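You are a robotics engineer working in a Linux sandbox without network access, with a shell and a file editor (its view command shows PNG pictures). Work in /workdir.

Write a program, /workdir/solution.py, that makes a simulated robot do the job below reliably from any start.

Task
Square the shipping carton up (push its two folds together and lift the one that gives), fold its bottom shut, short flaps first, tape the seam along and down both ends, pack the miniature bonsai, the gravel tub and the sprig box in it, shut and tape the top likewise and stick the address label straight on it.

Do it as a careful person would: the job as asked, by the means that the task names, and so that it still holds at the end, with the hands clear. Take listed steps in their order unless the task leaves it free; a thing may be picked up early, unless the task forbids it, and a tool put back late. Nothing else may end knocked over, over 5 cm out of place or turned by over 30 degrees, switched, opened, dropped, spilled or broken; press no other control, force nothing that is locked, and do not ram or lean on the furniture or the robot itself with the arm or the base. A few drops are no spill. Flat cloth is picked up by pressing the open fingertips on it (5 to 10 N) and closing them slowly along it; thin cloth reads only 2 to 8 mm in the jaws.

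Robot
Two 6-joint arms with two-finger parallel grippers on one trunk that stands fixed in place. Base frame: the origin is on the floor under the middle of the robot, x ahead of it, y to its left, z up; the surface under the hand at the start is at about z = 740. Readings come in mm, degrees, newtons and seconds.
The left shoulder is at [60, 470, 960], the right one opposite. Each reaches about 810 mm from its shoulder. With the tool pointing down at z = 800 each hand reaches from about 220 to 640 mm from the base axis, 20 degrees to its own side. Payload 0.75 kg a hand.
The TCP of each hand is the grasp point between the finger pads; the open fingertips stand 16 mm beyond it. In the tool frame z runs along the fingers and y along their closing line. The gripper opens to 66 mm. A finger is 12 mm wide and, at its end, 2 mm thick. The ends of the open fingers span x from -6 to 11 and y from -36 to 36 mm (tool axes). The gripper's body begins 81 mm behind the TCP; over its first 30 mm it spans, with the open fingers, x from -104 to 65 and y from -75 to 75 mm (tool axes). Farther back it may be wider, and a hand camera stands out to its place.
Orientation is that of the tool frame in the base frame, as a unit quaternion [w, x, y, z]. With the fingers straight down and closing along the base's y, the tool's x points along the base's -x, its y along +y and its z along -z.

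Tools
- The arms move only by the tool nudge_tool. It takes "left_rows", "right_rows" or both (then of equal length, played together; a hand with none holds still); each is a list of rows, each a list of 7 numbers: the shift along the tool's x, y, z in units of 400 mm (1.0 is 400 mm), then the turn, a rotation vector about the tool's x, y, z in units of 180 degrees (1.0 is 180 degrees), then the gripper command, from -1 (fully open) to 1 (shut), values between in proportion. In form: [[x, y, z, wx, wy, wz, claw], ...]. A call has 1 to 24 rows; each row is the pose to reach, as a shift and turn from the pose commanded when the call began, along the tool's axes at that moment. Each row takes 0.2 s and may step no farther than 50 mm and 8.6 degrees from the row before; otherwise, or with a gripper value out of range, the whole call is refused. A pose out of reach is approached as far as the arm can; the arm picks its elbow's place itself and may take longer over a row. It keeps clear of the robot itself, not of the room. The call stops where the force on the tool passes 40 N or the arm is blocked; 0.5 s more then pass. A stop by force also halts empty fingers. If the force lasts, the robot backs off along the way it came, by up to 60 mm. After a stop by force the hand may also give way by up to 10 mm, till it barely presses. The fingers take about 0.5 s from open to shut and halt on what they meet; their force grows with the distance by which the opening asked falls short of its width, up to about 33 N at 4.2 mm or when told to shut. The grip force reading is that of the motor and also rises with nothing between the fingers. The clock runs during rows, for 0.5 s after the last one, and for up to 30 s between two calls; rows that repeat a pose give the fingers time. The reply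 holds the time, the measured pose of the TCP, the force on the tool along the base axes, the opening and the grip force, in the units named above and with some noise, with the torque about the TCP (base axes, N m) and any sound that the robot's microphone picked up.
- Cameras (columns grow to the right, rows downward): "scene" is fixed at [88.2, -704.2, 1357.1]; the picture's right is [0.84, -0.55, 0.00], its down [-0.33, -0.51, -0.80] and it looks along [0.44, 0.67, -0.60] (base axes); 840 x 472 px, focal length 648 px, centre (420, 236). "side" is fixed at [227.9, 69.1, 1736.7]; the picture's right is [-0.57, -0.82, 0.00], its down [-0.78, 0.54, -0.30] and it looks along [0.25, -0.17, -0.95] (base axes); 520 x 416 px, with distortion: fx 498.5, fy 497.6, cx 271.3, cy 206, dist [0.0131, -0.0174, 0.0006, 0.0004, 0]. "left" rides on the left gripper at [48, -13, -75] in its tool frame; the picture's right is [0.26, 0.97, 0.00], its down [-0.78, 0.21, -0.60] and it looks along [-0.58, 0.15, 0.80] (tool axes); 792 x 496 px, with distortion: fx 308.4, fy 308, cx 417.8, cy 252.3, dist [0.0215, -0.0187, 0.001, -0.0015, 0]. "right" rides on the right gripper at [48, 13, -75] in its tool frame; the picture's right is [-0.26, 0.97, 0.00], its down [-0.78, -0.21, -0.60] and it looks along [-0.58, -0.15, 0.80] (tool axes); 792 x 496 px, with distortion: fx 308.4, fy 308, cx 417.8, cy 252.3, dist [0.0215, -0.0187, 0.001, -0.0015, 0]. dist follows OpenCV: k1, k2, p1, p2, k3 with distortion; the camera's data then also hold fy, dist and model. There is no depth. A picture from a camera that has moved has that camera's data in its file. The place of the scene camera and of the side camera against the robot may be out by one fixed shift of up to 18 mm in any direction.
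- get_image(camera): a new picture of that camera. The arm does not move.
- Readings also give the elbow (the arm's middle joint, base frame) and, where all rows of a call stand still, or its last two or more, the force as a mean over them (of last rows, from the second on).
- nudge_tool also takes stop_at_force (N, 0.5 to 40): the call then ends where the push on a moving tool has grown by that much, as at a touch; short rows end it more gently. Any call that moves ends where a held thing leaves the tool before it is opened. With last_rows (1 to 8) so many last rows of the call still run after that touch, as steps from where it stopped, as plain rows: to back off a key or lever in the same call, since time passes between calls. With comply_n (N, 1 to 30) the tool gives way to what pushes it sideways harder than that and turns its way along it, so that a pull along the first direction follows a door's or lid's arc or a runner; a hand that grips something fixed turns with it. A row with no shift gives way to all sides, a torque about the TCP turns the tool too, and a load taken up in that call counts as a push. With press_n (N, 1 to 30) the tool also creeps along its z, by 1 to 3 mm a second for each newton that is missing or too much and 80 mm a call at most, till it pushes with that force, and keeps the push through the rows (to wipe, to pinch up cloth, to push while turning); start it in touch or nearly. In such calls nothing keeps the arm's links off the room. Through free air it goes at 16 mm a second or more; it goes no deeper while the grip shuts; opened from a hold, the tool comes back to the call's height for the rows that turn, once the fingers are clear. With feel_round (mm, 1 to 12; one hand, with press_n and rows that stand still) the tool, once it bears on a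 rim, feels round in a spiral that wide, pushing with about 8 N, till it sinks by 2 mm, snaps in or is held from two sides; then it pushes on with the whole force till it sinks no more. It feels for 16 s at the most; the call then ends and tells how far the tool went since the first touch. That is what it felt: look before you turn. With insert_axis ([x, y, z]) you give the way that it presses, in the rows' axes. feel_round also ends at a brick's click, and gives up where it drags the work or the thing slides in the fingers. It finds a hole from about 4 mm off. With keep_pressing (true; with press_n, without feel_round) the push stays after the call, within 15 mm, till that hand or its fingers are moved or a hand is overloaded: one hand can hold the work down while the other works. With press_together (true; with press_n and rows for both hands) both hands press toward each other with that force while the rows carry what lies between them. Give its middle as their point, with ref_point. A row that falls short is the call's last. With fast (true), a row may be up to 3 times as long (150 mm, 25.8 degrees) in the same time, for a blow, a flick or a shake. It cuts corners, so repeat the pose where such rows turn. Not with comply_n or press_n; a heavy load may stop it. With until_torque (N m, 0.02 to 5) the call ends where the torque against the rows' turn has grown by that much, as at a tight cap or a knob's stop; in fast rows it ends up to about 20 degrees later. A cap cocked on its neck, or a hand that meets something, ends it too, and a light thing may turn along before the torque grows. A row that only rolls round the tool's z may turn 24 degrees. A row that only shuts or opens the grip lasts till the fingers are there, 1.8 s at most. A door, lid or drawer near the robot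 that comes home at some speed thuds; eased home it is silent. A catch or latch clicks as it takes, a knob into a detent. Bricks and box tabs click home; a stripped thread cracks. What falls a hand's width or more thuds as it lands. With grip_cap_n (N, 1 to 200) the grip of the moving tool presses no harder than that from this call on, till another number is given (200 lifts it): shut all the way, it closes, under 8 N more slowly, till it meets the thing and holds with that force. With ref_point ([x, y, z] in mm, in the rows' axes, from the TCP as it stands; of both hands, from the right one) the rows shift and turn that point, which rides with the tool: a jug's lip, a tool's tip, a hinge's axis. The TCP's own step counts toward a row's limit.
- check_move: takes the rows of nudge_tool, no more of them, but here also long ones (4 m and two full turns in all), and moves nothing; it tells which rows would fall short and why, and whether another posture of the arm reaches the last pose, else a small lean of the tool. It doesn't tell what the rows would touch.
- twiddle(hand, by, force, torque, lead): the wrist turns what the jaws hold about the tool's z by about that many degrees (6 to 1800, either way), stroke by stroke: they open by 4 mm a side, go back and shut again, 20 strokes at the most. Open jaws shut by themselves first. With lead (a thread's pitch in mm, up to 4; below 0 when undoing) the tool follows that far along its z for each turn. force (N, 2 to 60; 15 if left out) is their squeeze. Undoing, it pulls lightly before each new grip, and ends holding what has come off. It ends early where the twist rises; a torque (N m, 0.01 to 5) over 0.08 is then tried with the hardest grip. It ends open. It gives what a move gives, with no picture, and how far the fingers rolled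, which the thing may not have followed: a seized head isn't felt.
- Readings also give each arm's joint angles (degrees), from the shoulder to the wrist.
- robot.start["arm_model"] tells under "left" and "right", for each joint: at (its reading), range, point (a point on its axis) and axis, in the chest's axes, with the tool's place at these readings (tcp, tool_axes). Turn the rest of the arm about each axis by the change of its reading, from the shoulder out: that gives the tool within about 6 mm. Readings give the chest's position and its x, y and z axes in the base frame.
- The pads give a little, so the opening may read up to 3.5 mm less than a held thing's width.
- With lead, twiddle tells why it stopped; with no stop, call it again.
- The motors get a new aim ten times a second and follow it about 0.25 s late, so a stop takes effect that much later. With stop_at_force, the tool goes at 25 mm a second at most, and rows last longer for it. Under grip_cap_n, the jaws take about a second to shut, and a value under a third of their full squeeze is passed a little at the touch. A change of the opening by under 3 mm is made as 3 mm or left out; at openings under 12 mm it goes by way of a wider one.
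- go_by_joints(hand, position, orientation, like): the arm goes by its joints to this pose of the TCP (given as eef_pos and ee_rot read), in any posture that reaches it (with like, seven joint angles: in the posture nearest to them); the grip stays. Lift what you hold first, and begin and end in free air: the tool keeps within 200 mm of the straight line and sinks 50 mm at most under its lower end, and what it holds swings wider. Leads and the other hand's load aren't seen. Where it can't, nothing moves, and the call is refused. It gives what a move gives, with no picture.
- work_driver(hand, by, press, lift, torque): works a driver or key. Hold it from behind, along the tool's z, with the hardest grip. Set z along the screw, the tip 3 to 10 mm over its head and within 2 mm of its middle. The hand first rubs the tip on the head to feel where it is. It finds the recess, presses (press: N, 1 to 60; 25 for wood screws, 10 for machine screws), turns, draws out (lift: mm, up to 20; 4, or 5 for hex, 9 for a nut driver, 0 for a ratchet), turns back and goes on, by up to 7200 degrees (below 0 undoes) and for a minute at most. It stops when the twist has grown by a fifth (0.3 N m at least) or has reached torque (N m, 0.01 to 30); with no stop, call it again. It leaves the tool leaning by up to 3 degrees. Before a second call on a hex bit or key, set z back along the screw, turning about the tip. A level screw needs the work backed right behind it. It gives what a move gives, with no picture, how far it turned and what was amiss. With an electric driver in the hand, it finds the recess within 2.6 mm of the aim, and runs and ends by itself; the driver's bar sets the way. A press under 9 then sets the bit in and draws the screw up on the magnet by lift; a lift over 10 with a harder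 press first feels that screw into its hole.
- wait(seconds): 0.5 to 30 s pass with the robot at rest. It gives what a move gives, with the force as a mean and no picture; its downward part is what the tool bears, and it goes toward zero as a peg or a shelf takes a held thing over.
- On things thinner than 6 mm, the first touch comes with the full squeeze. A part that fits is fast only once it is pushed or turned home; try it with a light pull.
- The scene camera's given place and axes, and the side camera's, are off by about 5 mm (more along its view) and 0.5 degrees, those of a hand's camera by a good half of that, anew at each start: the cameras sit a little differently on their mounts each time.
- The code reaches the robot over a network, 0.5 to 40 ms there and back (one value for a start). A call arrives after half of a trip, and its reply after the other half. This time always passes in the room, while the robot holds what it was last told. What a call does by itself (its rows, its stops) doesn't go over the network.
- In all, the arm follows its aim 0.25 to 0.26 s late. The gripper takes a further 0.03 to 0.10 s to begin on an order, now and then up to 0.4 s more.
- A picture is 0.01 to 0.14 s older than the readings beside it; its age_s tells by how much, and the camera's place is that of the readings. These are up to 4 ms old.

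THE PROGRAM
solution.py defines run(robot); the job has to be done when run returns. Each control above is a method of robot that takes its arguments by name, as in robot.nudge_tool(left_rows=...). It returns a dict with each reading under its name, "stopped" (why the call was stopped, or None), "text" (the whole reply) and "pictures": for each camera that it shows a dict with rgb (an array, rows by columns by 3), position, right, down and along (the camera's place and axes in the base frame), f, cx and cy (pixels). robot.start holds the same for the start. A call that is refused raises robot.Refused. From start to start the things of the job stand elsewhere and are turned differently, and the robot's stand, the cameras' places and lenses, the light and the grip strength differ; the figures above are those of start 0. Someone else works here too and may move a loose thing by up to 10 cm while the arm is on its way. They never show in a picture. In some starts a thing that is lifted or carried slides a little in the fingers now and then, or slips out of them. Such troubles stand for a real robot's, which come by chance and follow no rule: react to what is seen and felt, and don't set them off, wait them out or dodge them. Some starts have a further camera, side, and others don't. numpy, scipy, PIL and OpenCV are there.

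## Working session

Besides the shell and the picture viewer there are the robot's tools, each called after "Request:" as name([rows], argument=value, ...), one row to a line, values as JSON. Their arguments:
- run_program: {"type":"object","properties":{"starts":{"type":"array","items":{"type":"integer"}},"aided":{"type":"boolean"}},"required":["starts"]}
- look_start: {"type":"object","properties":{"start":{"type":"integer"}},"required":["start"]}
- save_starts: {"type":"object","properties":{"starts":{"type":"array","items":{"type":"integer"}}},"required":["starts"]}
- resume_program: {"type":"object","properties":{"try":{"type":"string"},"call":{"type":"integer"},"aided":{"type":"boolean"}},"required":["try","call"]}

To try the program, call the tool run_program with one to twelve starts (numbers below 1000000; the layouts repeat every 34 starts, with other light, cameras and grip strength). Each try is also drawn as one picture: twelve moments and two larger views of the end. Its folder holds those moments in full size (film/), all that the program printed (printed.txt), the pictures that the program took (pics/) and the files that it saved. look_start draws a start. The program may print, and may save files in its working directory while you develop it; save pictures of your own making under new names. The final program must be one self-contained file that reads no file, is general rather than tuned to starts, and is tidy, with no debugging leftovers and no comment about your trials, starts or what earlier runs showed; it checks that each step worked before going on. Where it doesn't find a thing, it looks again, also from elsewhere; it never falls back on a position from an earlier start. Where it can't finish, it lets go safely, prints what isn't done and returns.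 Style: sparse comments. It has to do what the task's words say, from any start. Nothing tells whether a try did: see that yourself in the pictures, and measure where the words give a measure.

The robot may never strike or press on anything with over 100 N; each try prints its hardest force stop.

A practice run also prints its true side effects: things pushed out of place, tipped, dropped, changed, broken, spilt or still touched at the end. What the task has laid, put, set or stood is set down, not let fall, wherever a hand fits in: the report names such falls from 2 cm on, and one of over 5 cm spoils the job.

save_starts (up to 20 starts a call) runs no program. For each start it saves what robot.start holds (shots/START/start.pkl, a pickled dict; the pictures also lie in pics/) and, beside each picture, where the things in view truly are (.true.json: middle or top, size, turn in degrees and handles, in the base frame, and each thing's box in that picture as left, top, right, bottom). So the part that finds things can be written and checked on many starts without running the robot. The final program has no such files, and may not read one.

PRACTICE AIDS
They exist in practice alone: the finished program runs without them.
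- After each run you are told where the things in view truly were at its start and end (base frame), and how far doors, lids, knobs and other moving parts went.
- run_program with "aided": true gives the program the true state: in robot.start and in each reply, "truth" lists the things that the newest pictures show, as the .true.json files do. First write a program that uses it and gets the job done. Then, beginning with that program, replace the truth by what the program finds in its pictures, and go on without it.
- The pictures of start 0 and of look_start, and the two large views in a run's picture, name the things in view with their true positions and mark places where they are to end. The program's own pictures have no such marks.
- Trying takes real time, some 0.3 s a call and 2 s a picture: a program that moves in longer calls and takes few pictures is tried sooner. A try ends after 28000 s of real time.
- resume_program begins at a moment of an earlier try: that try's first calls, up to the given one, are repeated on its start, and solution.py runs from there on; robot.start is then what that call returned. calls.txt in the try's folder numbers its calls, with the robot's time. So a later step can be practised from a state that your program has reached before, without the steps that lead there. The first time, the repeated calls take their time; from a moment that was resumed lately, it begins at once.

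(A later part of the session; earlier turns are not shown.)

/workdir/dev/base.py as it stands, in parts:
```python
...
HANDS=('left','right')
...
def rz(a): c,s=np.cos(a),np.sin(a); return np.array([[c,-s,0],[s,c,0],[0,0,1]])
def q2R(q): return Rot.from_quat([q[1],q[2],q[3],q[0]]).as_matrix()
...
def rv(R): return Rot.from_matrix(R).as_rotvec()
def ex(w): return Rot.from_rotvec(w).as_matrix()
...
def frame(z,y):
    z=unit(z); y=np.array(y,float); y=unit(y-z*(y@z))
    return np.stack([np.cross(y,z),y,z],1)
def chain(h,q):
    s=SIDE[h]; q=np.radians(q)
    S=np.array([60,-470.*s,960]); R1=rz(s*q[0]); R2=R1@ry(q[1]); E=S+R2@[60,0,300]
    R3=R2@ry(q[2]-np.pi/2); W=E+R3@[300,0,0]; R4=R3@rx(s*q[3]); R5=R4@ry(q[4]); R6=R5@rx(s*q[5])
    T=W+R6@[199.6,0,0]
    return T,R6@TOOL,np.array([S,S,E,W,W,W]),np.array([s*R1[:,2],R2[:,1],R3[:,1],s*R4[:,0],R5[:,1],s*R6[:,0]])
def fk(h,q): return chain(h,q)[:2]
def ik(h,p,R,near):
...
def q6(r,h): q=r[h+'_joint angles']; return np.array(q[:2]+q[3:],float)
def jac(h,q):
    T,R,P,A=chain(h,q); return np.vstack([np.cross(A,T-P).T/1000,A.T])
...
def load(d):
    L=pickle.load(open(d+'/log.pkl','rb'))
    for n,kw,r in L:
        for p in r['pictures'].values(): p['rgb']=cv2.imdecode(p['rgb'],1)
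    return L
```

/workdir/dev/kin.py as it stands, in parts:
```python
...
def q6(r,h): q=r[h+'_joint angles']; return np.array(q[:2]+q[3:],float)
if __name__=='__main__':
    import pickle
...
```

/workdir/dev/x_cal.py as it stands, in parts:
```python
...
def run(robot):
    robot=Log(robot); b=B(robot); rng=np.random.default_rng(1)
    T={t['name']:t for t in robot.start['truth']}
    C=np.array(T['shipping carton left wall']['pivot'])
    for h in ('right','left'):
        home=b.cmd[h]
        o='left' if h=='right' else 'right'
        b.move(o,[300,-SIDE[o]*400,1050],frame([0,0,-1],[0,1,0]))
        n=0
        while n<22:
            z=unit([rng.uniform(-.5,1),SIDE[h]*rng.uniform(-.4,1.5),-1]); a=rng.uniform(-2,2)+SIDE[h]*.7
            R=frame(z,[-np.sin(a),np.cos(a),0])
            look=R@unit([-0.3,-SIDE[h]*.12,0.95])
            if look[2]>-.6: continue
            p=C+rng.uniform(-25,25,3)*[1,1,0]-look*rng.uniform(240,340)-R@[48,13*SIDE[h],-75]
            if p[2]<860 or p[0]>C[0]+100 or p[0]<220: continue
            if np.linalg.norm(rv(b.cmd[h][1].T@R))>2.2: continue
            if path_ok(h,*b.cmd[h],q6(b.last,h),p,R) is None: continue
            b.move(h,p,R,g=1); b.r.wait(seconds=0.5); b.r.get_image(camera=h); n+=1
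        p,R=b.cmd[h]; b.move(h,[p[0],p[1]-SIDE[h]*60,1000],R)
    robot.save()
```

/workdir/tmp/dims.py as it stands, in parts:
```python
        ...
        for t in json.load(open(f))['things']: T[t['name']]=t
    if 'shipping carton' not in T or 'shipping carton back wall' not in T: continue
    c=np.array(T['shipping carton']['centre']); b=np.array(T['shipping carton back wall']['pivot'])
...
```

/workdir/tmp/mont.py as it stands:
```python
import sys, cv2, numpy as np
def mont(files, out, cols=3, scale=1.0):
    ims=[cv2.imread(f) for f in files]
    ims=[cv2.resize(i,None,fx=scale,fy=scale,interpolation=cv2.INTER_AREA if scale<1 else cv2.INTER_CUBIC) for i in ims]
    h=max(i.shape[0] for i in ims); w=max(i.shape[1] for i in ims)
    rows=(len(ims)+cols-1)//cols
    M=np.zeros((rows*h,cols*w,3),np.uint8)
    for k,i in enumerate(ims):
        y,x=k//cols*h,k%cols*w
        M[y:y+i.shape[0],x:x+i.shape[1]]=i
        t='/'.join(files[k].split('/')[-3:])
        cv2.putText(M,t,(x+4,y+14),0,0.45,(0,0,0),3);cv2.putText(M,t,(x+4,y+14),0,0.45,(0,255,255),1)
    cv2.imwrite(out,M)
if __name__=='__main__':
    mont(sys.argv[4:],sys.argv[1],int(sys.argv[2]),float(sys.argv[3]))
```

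```bash
cd /workdir; cat > tmp/an1.py <<'E'
import sys; sys.path.insert(0,'dev')
from base import *
np.set_printoptions(suppress=True,linewidth=170,precision=2)
for d in('runs/004_start1','runs/004_start7'):
  L=load(d)
  for h in HANDS:
    X=[];Y=[];G=[];CP=[]
    for i,(n,kw,r) in enumerate(L):
        if n=='note' and kw['h']==h and i+1<len(L) and L[i+1][0]=='wait':
            r=L[i+1][2]; q=q6(r,h); qc=ik(h,kw['p'],kw['R'],q)
            tau=jac(h,q).T@np.r_[r[h+'_force'],r[h+'_torque']]
            X.append(qc-q);Y.append(tau)
            pic=L[i+2][2]['pictures'][h]; R=q2R(r[h+'_ee_rot']); Rc=np.array([pic['right'],pic['down'],pic['along']]).T
            CP.append(np.r_[R.T@(np.array(pic['position'])-r[h+'_eef_pos']),np.degrees(rv(R.T@Rc))])
            if d[-1]=='1' and h=='right': print(q,qc-q,tau,np.array(r[h+'_eef_pos'])-kw['p'],np.array(r[h+'_eef_pos'])-L[i-1][2][h+'_eef_pos'])
    X=np.array(X);Y=np.array(Y)
    for j in range(6):
        A=np.c_[Y[:,j],np.ones(len(Y))]; c,res=np.linalg.lstsq(A,X[:,j],rcond=None)[:2]; print(h,j,c,'std',X[:,j].std().round(2),'res',np.sqrt(res/len(X)))
    print(np.mean(CP,0),np.std(CP,0))
E
python3 tmp/an1.py; P=runs/004_start1/pics; python3 tmp/mont.py tmp/m1.png 3 0.55 $(ls $P/*right.png | sed -n '2,7p') $(ls $P/*left.png | sed -n '2,4p')
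```

```text
left 0 [-0.03  0.02] std 0.22 res [0.22]
left 1 [-0.3  -0.77] std 0.7 res [0.68]
left 2 [-0.15  0.65] std 0.7 res [0.67]
left 3 [-0.36  0.1 ] std 0.29 res [0.29]
left 4 [-0.03 -0.38] std 0.32 res [0.32]
left 5 [-3.18 -0.07] std 0.44 res [0.4]
[ 48.21 -12.32 -74.44 -31.12 -23.91  72.4 ] [0.59 0.36 0.2  0.08 0.11 0.05]
[  2.8   6.8 128.   71.9  57.9  10.2] [-0.05 -0.1   0.37 -0.53 -0.65  0.51] [ 0.01 -0.53 -0.35  0.14  0.09  0.02] [1.1  2.29 3.56] [-0.2  0.4  0.1]
[ 23.9   6.5 106.5  35.9  52.8  77.5] [ 0.52  0.43 -0.81 -1.26 -0.22  1.59] [ 0.19  0.31  1.33 -0.26  0.66 -0.03] [-2.53 -2.28  0.32] [ 0.5 -0.6  0.2]
[27.8 11.2 95.8 25.8 65.4 65.5] [ 0.38  0.43 -0.48 -0.47 -0.17  0.  ] [-0.15  0.02  1.4  -0.25  0.89  0.05] [-1.38 -2.59  0.96] [0.5 0.  0.5]
[  9.5   3.7 135.7  82.9  47.8  24.7] [-0.69 -0.28  0.36 -0.93 -0.17 -0.08] [-0.33 -0.17 -0.88  0.32 -0.26  0.04] [0.01 5.04 1.1 ] [-0.3  0.   0.1]
[ 68.9  15.9 116.2 -54.6  39.9 129.1] [ 0.29  0.35 -0.31  0.61  0.2  -0.36] [-0.41  0.13  1.66  0.38  0.74  0.03] [ 2.3  -2.34  1.65] [ 0.9  0.2 -0.5]
[ 64.6  29.4  74.6 -26.3  85.4 -13.7] [ 0.14  0.14 -0.2  -0.01  0.04 -0.3 ] [-0.77  0.16  1.57  0.09  1.16  0.04] [ 0.59 -1.87  0.38] [0.1 0.3 0.3]
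[ 37.6  10.1 107.1   8.7  53.7 -50.7] [ 0.05 -0.62  0.3  -0.21 -0.09  0.16] [-0.25 -0.21 -1.4   0.04 -0.78  0.06] [ 0.3   0.68 -2.99] [-1.6  0.6 -0.1]
[ 55.6  26.6  76.5 -12.3  82.4 -14. ] [ 0.08  0.21 -0.13 -0.23 -0.25  0.59] [-0.19  0.54  1.73  0.1   1.02 -0.07] [-1.12 -1.35  1.13] [1.2 0.7 0.6]
[ 23.3  18.2 104.7  39.8  50.7  32.4] [-0.15 -0.84  0.48 -0.42 -0.5   0.56] [-0.72  0.27 -1.25 -0.02 -0.96 -0.09] [-1.13  2.7  -3.91] [-0.2  0.3  0.2]
[25.7 27.1 70.3 23.  90.6  5. ] [ 0.66 -0.15  0.2  -0.48 -0.37 -0.23] [ 0.13 -0.11  1.28 -0.12  1.14  0.  ] [ 1.8  -3.02  0.59] [ 0.3 -0.2  0.1]
[ 59.7  -0.5 136.  -49.8  23.6  74.5] [ 0.18 -0.43  0.36  0.33 -0.11 -0.15] [-0.02  0.02 -1.27 -0.17 -0.42 -0.01] [ 2.31 -0.03 -0.45] [ 0.4 -1.  -0.3]
[ 35.   14.5  89.9  11.   70.9 -26.4] [ 0.04  0.44 -0.68 -0.48  0.19  0.21] [ 0.4   0.47  1.74 -0.    1.01  0.04] [-3.23 -0.33 -0.11] [0.5 0.7 0.6]
[ 65.1  20.9  84.3 -18.7  82.3  31.4] [-0.16  0.38 -0.54  0.18  0.12  0.19] [-0.33  0.43  1.52  0.11  0.86 -0.08] [-1.74 -1.45  0.86] [0.7 0.2 0.4]
[  8.8  21.8 109.9  61.8  61.5  28.1] [-0.31 -0.09  0.69 -0.43 -0.58 -0.  ] [-0.01 -0.72 -0.46  0.17  0.05 -0.  ] [1.14 4.22 3.78] [-0.8  0.5 -1.2]
[  7.8  15.3 119.7  69.6  59.2   2.9] [-0.47 -1.1   0.49 -0.68 -0.59  0.31] [-0.46  0.61 -0.62  0.2  -0.67  0.07] [-0.38  4.47 -3.03] [-0.3 -0.1  0.4]
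[ 37.6   5.7 115.1  17.   46.9 -14.4] [ 0.54 -0.56 -0.28 -1.02 -0.13  0.5 ] [-0.36  1.22  0.5  -0.05 -0.13  0.12] [-1.22 -2.24 -5.33] [ 0.5 -0.2  0.3]
[ 59.3 -13.9 137.2 -35.1  25.8 107.8] [ 0.27 -0.15  0.43  0.18 -0.03  0.12] [-0.62 -0.16 -1.31 -0.31 -0.38 -0.02] [2.65 0.58 1.62] [ 0.8 -0.6  0.1]
[ 32.    4.1 105.8  26.1  55.5  68. ] [ 0.21  0.57 -0.59 -0.55 -0.25  0.73] [ 0.69  0.89  1.88 -0.13  0.88 -0.01] [-2.93 -2.23  0.81] [0.6 1.  0.5]
[ 32.2  57.2  28.7  12.3 115.5 -42.9] [ 0.17 -0.86  1.71 -0.58 -0.74 -0.55] [-0.68 -0.91 -0.95 -0.1  -0.6   0.04] [1.42 0.48 0.52] [ 0.4  0.3 -0.8]
[ 54.7  17.   98.7 -18.   63.4 -28.5] [ 0.06 -1.05  1.12 -0.25 -0.8   0.62] [-0.15 -0.06 -1.49 -0.29 -0.91 -0.02] [ 1.51  1.62 -2.74] [ 0.4 -0.7  0. ]
[ 19.1  19.2  94.3  35.7  70.7 -25.5] [ 0.03 -0.04  0.01 -0.11 -0.28  0.39] [ 0.42  0.32  1.31 -0.34  0.72 -0.06] [-1.53  0.38  0.55] [0.1 0.4 0.5]
[ 15.8  -4.3 153.5 112.4  40.7   1.4] [ 0.29 -0.59  0.2  -0.85 -0.8   1.11] [-0.84  0.48 -0.75  0.29 -0.53 -0.04] [2.1  0.1  0.44] [-0.6 -0.7 -0.2]
right 0 [0.1  0.11] std 0.31 res [0.31]
right 1 [ 0.2  -0.21] std 0.51 res [0.5]
right 2 [-0.37  0.21] std 0.6 res [0.37]
right 3 [ 0.01 -0.37] std 0.44 res [0.44]
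right 4 [ 0.23 -0.32] std 0.3 res [0.25]
right 5 [-3.47  0.28] std 0.49 res [0.45]
[ 48.42  13.1  -75.45 -25.64 -33.36 100.86] [0.54 0.41 0.21 0.11 0.1  0.06]
left 0 [-0.05 -0.03] std 0.18 res [0.17]
left 1 [-0.2  -0.96] std 0.72 res [0.71]
left 2 [-0.14  0.74] std 0.59 res [0.56]
left 3 [-0.64  0.95] std 0.38 res [0.36]
left 4 [-0.06 -0.39] std 0.33 res [0.32]
left 5 [-1.43 -0.42] std 0.44 res [0.44]
[ 48.26 -12.71 -73.86 -31.18 -23.93  72.44] [0.42 0.45 0.26 0.09 0.07 0.05]
right 0 [0.05 0.07] std 0.25 res [0.25]
right 1 [-0.49  0.07] std 0.5 res [0.46]
right 2 [-0.2   0.12] std 0.45 res [0.39]
right 3 [ 0.35 -0.33] std 0.31 res [0.3]
right 4 [ 0.04 -0.17] std 0.31 res [0.31]
right 5 [-2.36  0.08] std 0.37 res [0.35]
[ 48.46  13.04 -75.71 -25.67 -33.34 100.86] [0.54 0.37 0.25 0.08 0.07 0.05]
```

View /workdir/tmp/m1.png

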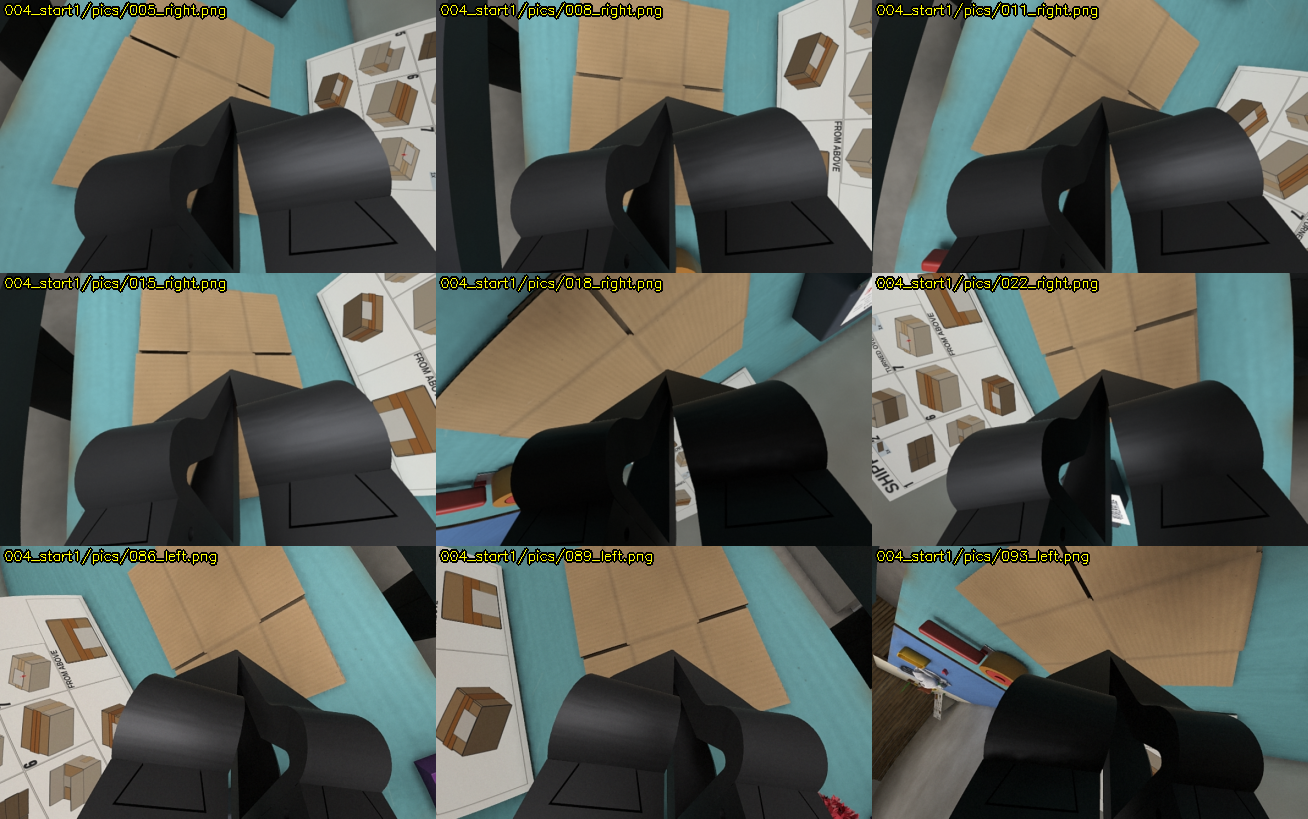

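```bash
cd /workdir; cat >> dev/base.py <<'E'
class Cam:
    def __init__(s,pic):
        s.rgb=pic['rgb']; s.p=np.array(pic['position'],float)
        U,_,V=np.linalg.svd(np.array([pic['right'],pic['down'],pic['along']],float).T); s.R=U@V
        s.f=np.array([pic['f'],pic.get('fy',pic['f'])]); s.c=np.array([pic['cx'],pic['cy']])-0.5
        s.k=np.array(pic.get('dist',[0]*5),float); s.h,s.w=s.rgb.shape[:2]
    def warp(s,x,y):
        r2=np.minimum(x*x+y*y,3.2); k=s.k; a=1+r2*(k[0]+r2*(k[1]+r2*k[4]))
        return x*a+2*k[2]*x*y+k[3]*(r2+2*x*x),y*a+k[2]*(r2+2*y*y)+2*k[3]*x*y
    def px(s,P):
        X=(np.asarray(P,float)-s.p)@s.R; z=np.maximum(X[...,2],1.)
        x,y=s.warp(np.clip(X[...,0]/z,-4,4),np.clip(X[...,1]/z,-4,4))
        return np.stack([x,y],-1)*s.f+s.c
    def ray(s,uv):
        d=(np.asarray(uv,float)-s.c)/s.f; x,y=d[...,0].copy(),d[...,1].copy()
        for _ in range(12):
            a,b=s.warp(x,y); x+=d[...,0]-a; y+=d[...,1]-b
        return np.stack([x,y,np.ones_like(x)],-1)@s.R.T
    def at(s,uv,z):
        d=s.ray(uv); return s.p+d*((z-s.p[2])/d[...,2])[...,None]
E
cat > tmp/an2.py <<'E'
import sys; sys.path.insert(0,'dev')
from base import *
from scipy.optimize import least_squares
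np.set_printoptions(suppress=True,linewidth=170,precision=2)
def carton(L):
    T={}
    for n,kw,r in L:
        for t in r.get('truth',[]): T[t['name']]=t
    ref={'':(0,0),' back bottom flap':(150,-93.9),' back top flap':(150,93.9),' back wall':(150,0),' front bottom flap':(0,-93.9),' front top flap':(0,93.9),' left bottom flap':(-35,-90),' left top flap':(-35,90),' left wall':(-35,0),' right wall':(185,0),' right bottom flap':(185,-90)}
    a=np.array([complex(*v) for k,v in ref.items() if 'shipping carton'+k in T]); b=np.array([complex(*T['shipping carton'+k]['centre'][:2]) for k in ref if 'shipping carton'+k in T])
    r=((b-b.mean())*(a-a.mean()).conj()).sum(); r/=abs(r); t=b.mean()-r*a.mean()
    return rz(np.angle(r)),np.array([t.real,t.imag,0])
def zt(u): return np.minimum(752.6,747.1+(u+110)*.035)
def edges():
    E=[]
    for sg in(1,-1):
        E+=[((-104,128.2*sg),(33,128.2*sg),(0,sg)),((46,132*sg),(254,132*sg),(0,sg)),((43,62*sg),(43,125*sg),(-1,0)),((36.5,62*sg),(36.5,125*sg),(1,0)),((-107,62*sg),(-107,125*sg),(-1,0)),((257,62*sg),(257,125*sg),(1,0))]
    E+=[((-110,-48),(-110,48),(-1,0)),((260,-48),(260,48),(1,0))]
    P=[];N=[];I=[]
    for i,(a,b,n) in enumerate(E):
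        for t in np.linspace(0,1,int(np.linalg.norm(np.subtract(a,b))/5)):
            p=np.add(a,np.subtract(b,a)*t); P.append([*p,zt(p[0])]); N.append([*n,0]); I.append(i)
    return np.array(P),np.array(N,float),np.array(I)
def card(rgb):
    f=cv2.GaussianBlur(rgb.astype(np.float32),(0,0),.8)
    return (f[...,0]-f[...,2]+.5*(f[...,0]-f[...,1]))
def samp(im,uv): return cv2.remap(im,uv[...,0].astype(np.float32),uv[...,1].astype(np.float32),cv2.INTER_LINEAR,borderValue=float('nan'))
if __name__=='__main__':
  for d in sys.argv[1:]:
    L=load(d); Rc,tc=carton(L); P0,N0,I=edges(); P=P0@Rc.T+tc; N=N0@Rc.T; out=[]
    for i,(n,kw,r) in enumerate(L):
        if n!='get_image': continue
        h=kw['camera']; cam=Cam(r['pictures'][h]); rd=L[i-1][2]; p0,R0=cam.p.copy(),cam.R.copy(); S=card(cam.rgb)
        fm=np.median([l[2]['pictures'][h]['rgb'].astype(int).max(2) for l in L if l[0]=='get_image' and l[1]['camera']==h],0) if not out or out[-1][0]!=h else fm
        sd=np.std([card(l[2]['pictures'][h]['rgb']) for l in L if l[0]=='get_image' and l[1]['camera']==h],0) if not out or out[-1][0]!=h else sd
        S[cv2.dilate((sd<6).astype(np.uint8),np.ones((7,7)))>0]=np.nan
        x=np.zeros(6)
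        def setp(x): cam.p=p0+x[:3]; cam.R=ex(np.radians(x[3:]))@R0
        for rng in(40,30,16,8,4,3):
            setp(x); uv=cam.px(P); T=cam.px(P+np.cross(N,[0,0,1]))-uv; nn=np.c_[T[:,1],-T[:,0]]; nn/=np.linalg.norm(nn,axis=1)[:,None]; nn*=np.sign(((cam.px(P+N)-uv)*nn).sum(1))[:,None]
            o=np.arange(-rng,rng+.01,.25); V=samp(S,uv[:,None]+nn[:,None]*o[None,:,None]); G=np.nan_to_num(V[:,:-4]-V[:,4:]); k=G.argmax(1); ok=(G.max(1)>6)&(k>0)&(k<G.shape[1]-1)
            if rng>10: ok&=~np.isin(I,[2,3,8,9])
            tg=uv+nn*o[k+2][:,None]
            def res(x): setp(x); return np.r_[((cam.px(P[ok])-tg[ok])*nn[ok]).sum(1),x[:3]/15,x[3:]/5]
            sol=least_squares(res,x,loss='cauchy',f_scale=max(.7,rng/8)); x=sol.x
        setp(x); e=res(x)[:-6]; Rt=q2R(rd[h+'_ee_rot']); tp=np.array(rd[h+'_eef_pos'])
        dR=ex(np.radians(x[3:])); dt=cam.p+dR@(tp-p0)-tp
        sg=np.sqrt(np.diag(np.linalg.inv(sol.jac.T@sol.jac)))
        print(h,q6(rd,h).round(0),'dTCP',dt.round(1),'rot tool',Rt.T@x[3:],ok.sum(),np.median(abs(e)).round(2),sg[:3].max().round(1))
        out.append((h,q6(rd,h),dt,x[3:],jac(h,q6(rd,h)).T@np.r_[rd[h+'_force'],rd[h+'_torque']],P[ok],tg[ok],nn[ok],I[ok],i,x))
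    pickle.dump(out,open('tmp/cal_'+d.split('/')[-1]+'.pkl','wb'))
E
python3 tmp/an2.py runs/004_start1; python3 tmp/an2.py runs/004_start7 | awk 'NR%3==0'
```

```text
right [  3.   7. 128.  72.  58.  10.] dTCP [ 0.5 -4.1 -5.5] rot tool [-0.52 -1.28  0.83] 159 0.25 0.9
right [ 24.   6. 106.  36.  53.  78.] dTCP [-4.  -1.1 -3.6] rot tool [-1.37 -0.69  0.62] 143 0.4 2.8
right [28. 11. 96. 26. 65. 66.] dTCP [-2.3 -2.3 -3.3] rot tool [-1.07 -0.81  0.62] 139 0.25 2.7
right [ 10.   4. 136.  83.  48.  25.] dTCP [-4.7 -2.2 -6.7] rot tool [-1.41 -1.48  0.52] 169 0.33 1.3
right [ 69.  16. 116. -55.  40. 129.] dTCP [ 22.1  69.6 -65. ] rot tool [ 10.68 -16.77  -5.15] 61 0.49 2.7
right [ 65.  29.  75. -26.  85. -14.] dTCP [14.2  5.6  0.8] rot tool [-2.16 -0.3  -0.04] 78 0.35 8.2
right [ 38.  10. 107.   9.  54. -51.] dTCP [ 0.1  7.5 -1.7] rot tool [ 1.94 -0.22  1.25] 117 0.29 1.9
right [ 56.  27.  76. -12.  82. -14.] dTCP [106.9   2.1  12.3] rot tool [-21.95   5.68  -2.85] 87 0.27 13.0
right [ 23.  18. 105.  40.  51.  32.] dTCP [ 2.3 -3.8 -3.5] rot tool [-0.61 -0.99  1.  ] 85 0.27 1.8
right [26. 27. 70. 23. 91.  5.] dTCP [ 3.4 -0.4 -4.1] rot tool [-0.25 -1.44  0.62] 103 0.26 2.1
right [ 60.  -0. 136. -50.  24.  74.] dTCP [ 7.1 -1.8 -0.4] rot tool [-0.61 -0.04  1.4 ] 136 0.41 0.6
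right [ 35.  14.  90.  11.  71. -26.] dTCP [ 5.9  2.9 -2.1] rot tool [ 0.34 -1.03  0.95] 119 0.2 2.4
right [ 65.  21.  84. -19.  82.  31.] dTCP [10.6  1.2 -2. ] rot tool [-0.85  0.2   0.7 ] 119 0.27 1.2
right [  9.  22. 110.  62.  62.  28.] dTCP [-0.2 -4.1 -5.8] rot tool [-0.82 -0.89  0.84] 162 0.28 0.8
right [  8.  15. 120.  70.  59.   3.] dTCP [ 1.  -4.1 -5.8] rot tool [-0.42 -1.39  0.76] 134 0.23 0.9
right [ 38.   6. 115.  17.  47. -14.] dTCP [ 7.4  0.1 -2.1] rot tool [ 0.25 -1.23  1.23] 125 0.28 0.9
right [ 59. -14. 137. -35.  26. 108.] dTCP [-0.3 -3.8 -3. ] rot tool [-0.71  0.05  0.86] 106 0.21 1.6
right [ 32.   4. 106.  26.  56.  68.] dTCP [-2.4 -2.3 -4.1] rot tool [-1.2  -0.86  0.67] 111 0.23 2.6
right [ 32.  57.  29.  12. 116. -43.] dTCP [ 44.1  30.4 -44.3] rot tool [-12.09   0.94  -0.09] 51 0.2 2.7
right [ 55.  17.  99. -18.  63. -28.] dTCP [ 1.7  5.2 -2. ] rot tool [ 0.38 -0.78  0.87] 103 0.24 2.4
right [ 19.  19.  94.  36.  71. -26.] dTCP [ 5.4  0.1 -3. ] rot tool [ 0.38 -1.44  0.82] 89 0.24 1.9
right [ 16.  -4. 154. 112.  41.   1.] dTCP [-4.1 -3.9 -8.2] rot tool [-0.73 -1.39  0.81] 149 0.24 0.8
left [49. 42. 52. 28. 65. 77.] dTCP [ 3.  -1.5 -0.7] rot tool [ 0.01 -0.11 -4.17] 144 0.29 3.1
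left [40. 46. 63. 54. 59. 62.] dTCP [ 1.3 -1.6  0.4] rot tool [-0.05 -0.29 -4.13] 143 0.3 1.5
left [59. 35. 80.  8. 34.  6.] dTCP [-2.9 -3.8 -0.3] rot tool [-0.42 -0.61 -4.21] 120 0.25 1.1
left [ 42.  46.  47.  29.  79. -34.] dTCP [-1.3 -2.5 -0.1] rot tool [-0.   -0.14 -4.2 ] 138 0.27 1.9
left [35. 59. 40. 52. 73. 66.] dTCP [-0.5 -1.  -0.3] rot tool [ 0.29 -0.34 -4.07] 146 0.26 1.4
left [ 35.  47.  63.  48.  70. -44.] dTCP [-1.4 -6.1  1.5] rot tool [-0.12  0.12 -4.23] 111 0.28 2.1
left [ 39.  43.  72.  51.  58. -18.] dTCP [-1.4 -4.9 -0.8] rot tool [ 0.11 -0.19 -4.09] 82 0.26 4.8
left [ 74.  42.  70. -35.  55.  24.] dTCP [-1.9 -2.2 -2.3] rot tool [-0.62 -0.77 -4.61] 146 0.27 0.6
left [ 72.  28.  86. -32.  45.   7.] dTCP [41.6  6.3 54.9] rot tool [12.71  1.4  -6.26] 90 0.54 5.2
left [ 71.  37.  72. -32.  51. -51.] dTCP [ 3.6  0.7 -1.4] rot tool [-0.03 -0.72 -4.42] 130 0.27 0.7
left [65. 39. 68. -7. 47. 47.] dTCP [ 0.6 -1.9 -0.7] rot tool [ 0.19 -0.54 -4.32] 101 0.21 1.6
left [37. 37. 77. 62. 48. 76.] dTCP [ 1.2 -1.7 -1.1] rot tool [-0.11 -0.13 -4.16] 173 0.33 1.5
left [ 73.  25.  90. -33.  29. 118.] dTCP [13.   0.4  2.7] rot tool [ 0.07  1.22 -5.49] 106 0.47 1.7
left [44. 52. 33. 32. 85. 13.] dTCP [-3.  -1.8 -2.5] rot tool [ 0.1  -0.73 -4.24] 116 0.34 2.3
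left [ 53.  40.  53.  15.  63. 112.] dTCP [ 1.7 19.  -2.5] rot tool [ 0.82  0.45 -3.62] 78 0.25 15.3
left [ 46.  26. 103.  87.  24.  26.] dTCP [ 6.7 -0.2  0.7] rot tool [-0.45  1.   -4.56] 125 0.32 1.3
left [ 78.  60.  34. -33.  71.  94.] dTCP [  8.9 -12.7   4.7] rot tool [-1.7   0.31 -4.9 ] 106 0.34 2.4
left [36. 49. 59. 57. 65. 68.] dTCP [ 1.2 -1.7 -0.4] rot tool [ 0.   -0.2  -4.28] 145 0.26 1.5
left [40. 42. 71. 52. 58. 31.] dTCP [ 2.2 -2.9  0. ] rot tool [-0.04 -0.02 -4.3 ] 124 0.29 1.7
left [42. 63. 26. 40. 80. 65.] dTCP [ 0.4 -1.7 -0. ] rot tool [ 0.01 -0.48 -4.18] 131 0.5 2.1
left [39. 30. 88. 57. 50. -2.] dTCP [ 1.8 -4.9  1.1] rot tool [-0.15 -0.05 -3.92] 100 0.3 3.0
left [35. 52. 51. 57. 67. 84.] dTCP [-1.8 -0.  -0.4] rot tool [ 0.53 -0.24 -3.82] 152 0.36 1.9
right [30. 19. 84. 25. 68. 70.] dTCP [2.4 1.4 2.9] rot tool [-3.84  1.59  4.71] 136 0.3 3.5
right [ 63.  40.  55. -26.  92. -19.] dTCP [ 7.7  5.3 -3.7] rot tool [-5.99 -2.49  2.71] 94 0.28 12.5
right [26. 25. 93. 37. 52. 39.] dTCP [ 8.7 -3.4  3.6] rot tool [-4.31 -0.65  5.65] 113 0.28 1.2
right [ 36.  24.  75.  10.  76. -24.] dTCP [2.8 7.7 1.7] rot tool [-2.57 -3.84  4.75] 119 0.21 2.2
right [ 13.  21. 111.  70.  57.   9.] dTCP [13.9 -9.5  1.7] rot tool [-4.53 -2.49  5.12] 139 0.22 0.9
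right [34. 12. 95. 25. 57. 71.] dTCP [2.5 0.5 2.1] rot tool [-3.78  1.24  5.4 ] 133 0.27 2.0
right [45. 38. 52.  9. 91. 54.] dTCP [ -1.5 -41.1  10.2] rot tool [-12.08   2.     3.92] 105 0.4 2.9
left [35. 47. 62. 53. 63. 59.] dTCP [-2.3 -3.  -4.7] rot tool [-1.44 -1.    1.32] 153 0.27 1.4
left [30. 62. 34. 51. 79. 66.] dTCP [-2.5 -3.5 -5.5] rot tool [-1.19 -1.43  0.82] 151 0.33 1.4
left [ 69.  38.  78. -37.  49.  23.] dTCP [-0.9 -3.  -0.8] rot tool [-1.55 -0.6   1.96] 151 0.31 0.7
left [60. 35. 75. -5. 44. 41.] dTCP [-1.2 -2.1 -2.4] rot tool [-0.85 -0.59  2.36] 121 0.27 0.8
left [39. 53. 32. 32. 88.  9.] dTCP [-3.7 -2.4 -5. ] rot tool [-2.09  0.11  0.83] 131 0.26 1.9
left [ 49.  20. 115. 114.  19. -19.] dTCP [ 0.4 -5.3 -2.4] rot tool [-0.73  1.54  2.08] 117 0.3 0.8
left [38. 62. 29. 40. 83. 61.] dTCP [-1.6 -2.6 -5.1] rot tool [-1.28 -1.26  0.78] 135 0.34 1.4
```

```bash
cd /workdir; cat > tmp/an3.py <<'E'
import sys; sys.path.insert(0,'dev'); sys.path.insert(0,'tmp')
from an2 import *
def grav(h,q):
    T,R,P,A=chain(h,q); g=np.array([0,0,-9.81])
    ms=[(0.8,(P[1]+P[2])/2,2),(0.75,(P[2]+P[3])/2,3),(0.9,P[3]+R[:,2]*85,6)]
    tau=np.zeros(6)
    for m,c,n in ms: tau[:n]+=(np.cross(c-P[:n],m*g)*A[:n]).sum(1)/1000
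    return tau
def model(x,h,q,tau,mode):
    dq=x[:6].copy()
    if 'g' in mode: dq+=x[12:18]*grav(h,q)
    if 'b' in mode: dq+=x[18:24]*np.tanh(grav(h,q)/np.array([1,.5,.5,.1,.1,.1]))
    if 's' in mode: dq+=x[24:30]*np.sin(np.radians(q))+x[30:36]*np.cos(np.radians(q))
    if 't' in mode: dq+=x[36:42]*tau
    T,R=fk(h,q+dq); return T+R@x[6:9],R@ex(np.radians(x[9:12]))
for d in sys.argv[1:]:
    L=load(d); Rc,tc=carton(L); P0,N0,I=edges(); P=P0@Rc.T+tc; N=N0@Rc.T
    O=pickle.load(open('tmp/cal_'+d.split('/')[-1]+'.pkl','rb'))
    for h in HANDS:
        D=[]
        for o in O:
            if o[0]!=h: continue
            i=o[9]; cam=Cam(L[i][2]['pictures'][h]); rd=L[i-1][2]
            D.append(dict(cam=cam,q=o[1],tau=o[4],dt=o[2],dr=o[3],S=card(cam.rgb)))
        sd=np.std([e['S'] for e in D],0); m=cv2.dilate((sd<6).astype(np.uint8),np.ones((7,7)))>0
        for e in D: e['S'][m]=np.nan; T,R=fk(h,e['q']); e['rel']=np.r_[R.T@(e['cam'].p-T),rv(R.T@e['cam'].R)]
        rel=np.mean([e['rel'] for e in D],0); cR=ex(rel[3:])
        def r0(x):
            out=[x[:6]/5,x[6:9]/3,x[9:12]/3,x[12:]]
            for e in D:
                T,R=model(x,h,e['q'],e['tau'],''); T0,R0=fk(h,e['q']); out+=[(T-T0-e['dt'])/2,(np.degrees(rv(R@R0.T))-e['dr'])/.5]
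            return np.concatenate(out)
        x=least_squares(r0,np.zeros(42),loss='cauchy').x
        def setc(x,e,mode): T,R=model(x,h,e['q'],e['tau'],mode); e['cam'].p=T+R@rel[:3]; e['cam'].R=R@cR
        for mode,rng in(('',8),('',5),('g',5),('gb',4),('gs',4),('gt',4)):
            for e in D:
                setc(x,e,mode if rng>4 else 'g'); cam=e['cam']; uv=cam.px(P); T=cam.px(P+np.cross(N,[0,0,1]))-uv; nn=np.c_[T[:,1],-T[:,0]]; nn/=np.linalg.norm(nn,axis=1)[:,None]; nn*=np.sign(((cam.px(P+N)-uv)*nn).sum(1))[:,None]
                o=np.arange(-rng,rng+.01,.25); V=samp(e['S'],uv[:,None]+nn[:,None]*o[None,:,None]); G=np.nan_to_num(V[:,:-4]-V[:,4:]); k=G.argmax(1); ok=(G.max(1)>6)&(k>0)&(k<G.shape[1]-1)
                e['m']=(P[ok][::2],(uv+nn*o[k+2][:,None])[ok][::2],nn[ok][::2])
            def res(x):
                out=[x[:6]/5,x[6:9]/3,x[9:12]/3,x[12:]/2]
                for e in D:
                    setc(x,e,mode); a,b,c=e['m']; out.append(((e['cam'].px(a)-b)*c).sum(1))
                return np.concatenate(out)
            y=least_squares(res,x,loss='cauchy',f_scale=1,max_nfev=15).x; e_=res(y)[42:]
            if rng>4: x=y
            if rng<8: print(d[-7:],h,mode,'med',np.median(abs(e_)).round(2),'dq',y[:6],'mount',y[6:12],'\n      ',*[y[a:b] for k,a,b in(('g',12,18),('b',18,24),('s',24,36),('t',36,42)) if k in mode])
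E
time python3 tmp/an3.py runs/004_start1 runs/004_start7
```

```text
_start1 left  med 0.51 dq [ 0.08  0.22 -0.36 -0.13  0.24  3.56] mount [-0.35 -2.67  0.25 -0.01 -0.4  -0.92] 
      
_start1 left g med 0.54 dq [ 0.07  0.51 -0.88 -0.12  0.26  3.52] mount [-0.25 -2.48 -0.25  0.01 -0.4  -0.92] 
       [ 0.   -0.02  0.12 -0.07 -0.24  0.  ]
_start1 left gb med 0.49 dq [ 0.09  0.51 -0.78 -0.16  0.28  3.53] mount [-0.2  -2.36 -0.28  0.04 -0.41 -0.92] 
       [-0.   -0.03  0.11 -0.24 -0.47 -0.  ] [ 0.    0.08 -0.12  0.08  0.08  0.  ]
_start1 left gs med 0.48 dq [-0.04  0.84 -2.23 -0.06  0.36  3.51] mount [ 0.03 -2.55 -1.03  0.02 -0.4  -0.93] 
       [ 0.   -0.2   0.49 -0.4  -0.29 -0.  ] [ 0.02  1.47 -0.14 -0.23 -0.03  0.08  0.18  0.5  -0.22 -0.11 -0.13 -0.06]
_start1 left gt med 0.5 dq [ 0.08  0.65 -0.94 -0.15  0.28  3.52] mount [-0.16 -2.35 -0.38  0.04 -0.4  -0.92] 
       [-0.   -0.03  0.12 -0.08 -0.2   0.  ] [ 0.   -0.    0.01 -0.06 -0.    0.35]
_start1 right  med 0.52 dq [-0.11 -0.09  0.37  0.55 -0.93  0.25] mount [-2.72 -3.95  0.72  0.13 -0.42  0.13] 
      
_start1 right g med 0.51 dq [-0.13 -0.28  0.44  0.6  -1.03  0.22] mount [-2.94 -3.73  0.55  0.24 -0.41  0.1 ] 
       [-0.    0.04  0.   -0.26 -0.23  0.  ]
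_start1 right gb med 0.53 dq [-0.12 -0.24  0.37  0.6  -1.    0.24] mount [-2.95 -3.63  0.44  0.24 -0.42  0.1 ] 
       [ 0.    0.04 -0.01 -0.46 -0.16 -0.  ] [-0.   -0.04  0.06  0.08 -0.01  0.  ]
_start1 right gs med 0.49 dq [ 0.33 -0.76  0.89  0.6  -0.68  0.28] mount [-3.45 -3.72  1.5   0.22 -0.31  0.11] 
       [-0.    0.14 -0.09 -0.43  0.01 -0.  ] [-0.15 -0.67  0.02 -0.15 -0.35 -0.01 -0.44 -0.26  0.03 -0.06 -0.13  0.01]
_start1 right gt med 0.51 dq [-0.13 -0.37  0.44  0.61 -1.06  0.23] mount [-3.01 -3.58  0.66  0.27 -0.4   0.1 ] 
       [-0.    0.04  0.02 -0.24 -0.2  -0.  ] [-0.03  0.02  0.01 -0.05 -0.04 -0.31]
_start7 left  med 0.62 dq [ 0.57 -0.08  0.19 -1.95  0.07 -0.21] mount [ 0.14 -2.32  2.61  0.02  0.23  0.07] 
      
_start7 left g med 0.58 dq [ 0.6   0.75 -0.16 -2.04  0.2  -0.16] mount [ 0.57 -2.22  1.59  0.09  0.11  0.05] 
       [-0.   -0.06 -0.   -0.13  0.22  0.  ]
_start7 left gb med 0.57 dq [ 0.59  0.56 -0.11 -2.03  0.2  -0.17] mount [ 0.65 -2.24  1.61  0.08  0.09  0.05] 
       [ 0.   -0.05 -0.01 -0.21  0.48  0.  ] [ 0.    0.09 -0.02  0.03 -0.08  0.  ]
_start7 left gs med 0.52 dq [ 0.61  0.04  0.37 -1.91  0.46 -0.12] mount [ 0.29 -2.14  1.78  0.09  0.15  0.04] 
       [ 0.   -0.04 -0.11 -0.5   0.19  0.  ] [-0.01  0.32 -0.07 -0.23 -0.34  0.06 -0.01  0.34  0.03 -0.17 -0.03 -0.14]
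_start7 left gt med 0.55 dq [ 0.6   0.7  -0.3  -2.04  0.2  -0.17] mount [ 0.67 -2.21  1.51  0.09  0.08  0.05] 
       [-0.   -0.06  0.04 -0.16  0.13 -0.  ] [-0.01  0.02 -0.01 -0.12 -0.02 -1.29]
_start7 right  med 0.79 dq [-1.09  0.26  0.15  4.09 -1.73  1.7 ] mount [-2.53 -2.76 -2.22 -0.55 -0.65  0.57] 
      
_start7 right g med 0.56 dq [-1.13 -1.63  0.76  4.19 -2.22  1.75] mount [-4.01 -1.32  1.99 -0.15 -0.34  0.54] 
       [-0.    0.12  0.12  0.42 -0.    0.  ]
_start7 right gb med 0.56 dq [-1.11 -1.18  0.43  4.18 -2.14  1.75] mount [-3.73 -1.6   1.38 -0.2  -0.4   0.54] 
       [-0.    0.1   0.16  0.78  0.41 -0.  ] [-0.   -0.18  0.05 -0.12 -0.13  0.  ]
_start7 right gs med 0.48 dq [-1.54 -0.28  1.25  4.31 -2.36  1.61] mount [-3.37 -2.55 -0.88 -0.41 -0.45  0.52] 
       [ 0.    0.08 -0.15 -0.17  0.02  0.  ] [ 0.07 -1.02  0.04 -0.4   0.17  0.02  0.54 -0.21  0.69 -0.11  0.23  0.17]
_start7 right gt med 0.53 dq [-1.12 -1.44  0.75  4.16 -2.16  1.77] mount [-3.76 -1.22  1.57 -0.17 -0.39  0.55] 
       [ 0.    0.11  0.09  0.42 -0.03 -0.  ] [ 0.05 -0.01  0.    0.03  0.02 -1.79]
real	0m44.113s
user	1m4.662s
sys	0m0.431s
```

```bash
cd /workdir; cat > tmp/an4.py <<'E'
import sys; sys.path.insert(0,'dev'); sys.path.insert(0,'tmp')
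from base import *
from scipy.optimize import least_squares
np.set_printoptions(suppress=True,linewidth=170,precision=2)
def grav(h,q):
    T,R,P,A=chain(h,q); g=np.array([0,0,-9.81])
    ms=[(0.8,(P[1]+P[2])/2,2),(0.75,(P[2]+P[3])/2,3),(0.9,P[3]+R[:,2]*85,6)]
    tau=np.zeros(6)
    for m,c,n in ms: tau[:n]+=(np.cross(c-P[:n],m*g)*A[:n]).sum(1)/1000
    return tau
for d in('runs/004_start1','runs/004_start7'):
  L=load(d)
  for h in HANDS:
    D=[]; p0=np.array(L[0][2][h+'_eef_pos']); R0=q2R(L[0][2][h+'_ee_rot']); qp=None
    for i,(n,kw,r) in enumerate(L):
        if n=='note' and kw['h']==h and i+1<len(L) and L[i+1][0]=='wait':
            r=L[i+1][2]; q=q6(r,h); pm=np.array(r[h+'_eef_pos'])
            D.append((q,kw['p'],kw['R'],jac(h,q).T@np.r_[r[h+'_force'],r[h+'_torque']],grav(h,q)))
    def parts(x):
        A=ex(np.radians(x[3:6]))
        return np.array([ik(h,p0+x[:3]+A@(p-p0),A@R,q)-q for q,p,R,t,g in D])
    Tau=np.array([e[3] for e in D]); G=np.array([e[4] for e in D])
    def res(x): return np.r_[(parts(x)-Tau*x[6:12]-G*x[12:18]).ravel(),x[:18]*1e-3]
    x=least_squares(res,np.zeros(18)).x
    print(d[-7:],h,'off',x[:6],'init rot',np.degrees(rv(frame([0,0,-1],[0,1,0])@R0.T)),'\n  c',x[6:12],'g',x[12:18],'res',res(x)[:-18].reshape(-1,6).std(0),'tau',Tau.std(0),Tau.mean(0))
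    E=parts(x); Q=np.array([e[0] for e in D]); S=np.sign(np.diff(Q,axis=0)); print('  fric',(E[1:]*S).mean(0),'mean',E.mean(0),'res',(E[1:]-S*(E[1:]*S).mean(0)).std(0))
print(L[3][2]['text'][:900])
E
python3 tmp/an4.py
```

```text
_start1 left off [ 1.25 -1.42 -1.14 -0.24 -0.2   0.08] init rot [-1.03 -0.8   0.23] 
  c [-0.04 -0.34 -0.29 -0.18  0.06 -4.14] g [ 0.   -0.02 -0.07 -0.26 -1.5   0.  ] res [0.23 0.71 0.47 0.2  0.3  0.28] tau [0.82 0.56 1.29 0.18 1.22 0.06] [ 0.04  0.46  0.1   0.01  0.05 -0.  ]
  fric [0.17 0.36 0.21 0.03 0.18 0.29] mean [-0.   -0.35 -0.29  0.1  -0.35  0.01] res [0.16 0.66 0.56 0.21 0.3  0.24]
_start1 right off [ 1.06  0.34  5.15  0.79 -0.38  0.03] init rot [ 1.03 -0.8  -0.34] 
  c [ 0.02 -0.05 -0.32  0.09  0.06 -4.06] g [-0.   -0.05 -0.07 -0.15 -0.11  0.  ] res [0.26 0.47 0.24 0.24 0.23 0.34] tau [0.4  0.49 1.27 0.21 0.73 0.05] [-0.2   0.14  0.24 -0.01  0.16  0.  ]
  fric [0.13 0.28 0.46 0.08 0.09 0.28] mean [-0.   -0.35 -0.3   0.04 -0.19  0.01] res [0.24 0.35 0.25 0.23 0.25 0.29]
_start7 left off [ 0.81 -0.23  4.01  0.55 -0.78 -0.07] init rot [-0.46 -1.26  0.11] 
  c [-0.03 -0.18 -0.27 -0.53  0.02 -3.09] g [ 0.   -0.11  0.09  0.38 -0.75  0.  ] res [0.17 0.75 0.43 0.2  0.26 0.33] tau [0.83 0.53 1.26 0.17 1.13 0.04] [ 0.1   0.33 -0.09  0.02  0.03 -0.  ]
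  fric [0.12 0.4  0.19 0.01 0.09 0.25] mean [-0.   -1.    0.34 -0.13 -0.3  -0.04] res [0.13 0.57 0.53 0.23 0.24 0.27]
_start7 right off [ 2.45  1.76  4.51  0.7  -0.37 -0.06] init rot [ 1.03 -0.8  -0.46] 
  c [ 0.04 -0.51 -0.33  0.97  0.07 -2.47] g [-0.    0.02 -0.17 -0.1   0.3   0.  ] res [0.19 0.46 0.28 0.16 0.22 0.34] tau [0.43 0.44 1.11 0.14 0.78 0.05] [-0.01  0.3   0.48  0.02  0.36  0.01]
  fric [0.1  0.4  0.46 0.07 0.1  0.11] mean [-0.   -0.02 -0.72  0.04 -0.04 -0.09] res [0.15 0.31 0.37 0.2  0.22 0.33]
t: 4.1
left_eef_pos: [300.9, 399.7, 1051.5]
left_ee_rot: [0.003, 0.0, 1.0, -0.002]
left_force: [3.8, -0.3, 1.1]
left_torque: [0.02, -0.03, 0.02]
left_opening: 65.9
left_grasp_force: 0.1
left_joint angles: [16.2, -20.7, 0.0, 112.6, 0.1, 87.7, 16.1]
left_elbow: [12.3, 484.0, 1262.0]
right_eef_pos: [427.2, -254.0, 928.1]
right_ee_rot: [-0.139, 0.418, 0.78, 0.444]
right_force: [0.1, 1.3, 1.2]
right_torque: [-0.04, -0.02, -0.02]
right_opening: 0.0
right_grasp_force: 21.1
right_joint angles: [9.2, 11.4, 0.0, 120.6, 73.2, 53.9, 15.3]
right_elbow: [176.1, -451.0, 1241.8]
right joints allow a turn about the tool's z of: [160.0, -190.0]
chest position: [0.0, -0.1, 960.0]
chest axes: [[1.0, 0.0, 0.0], [0.0, 1.0, 0.0], [0.0, 0.0, 1.0]]
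```

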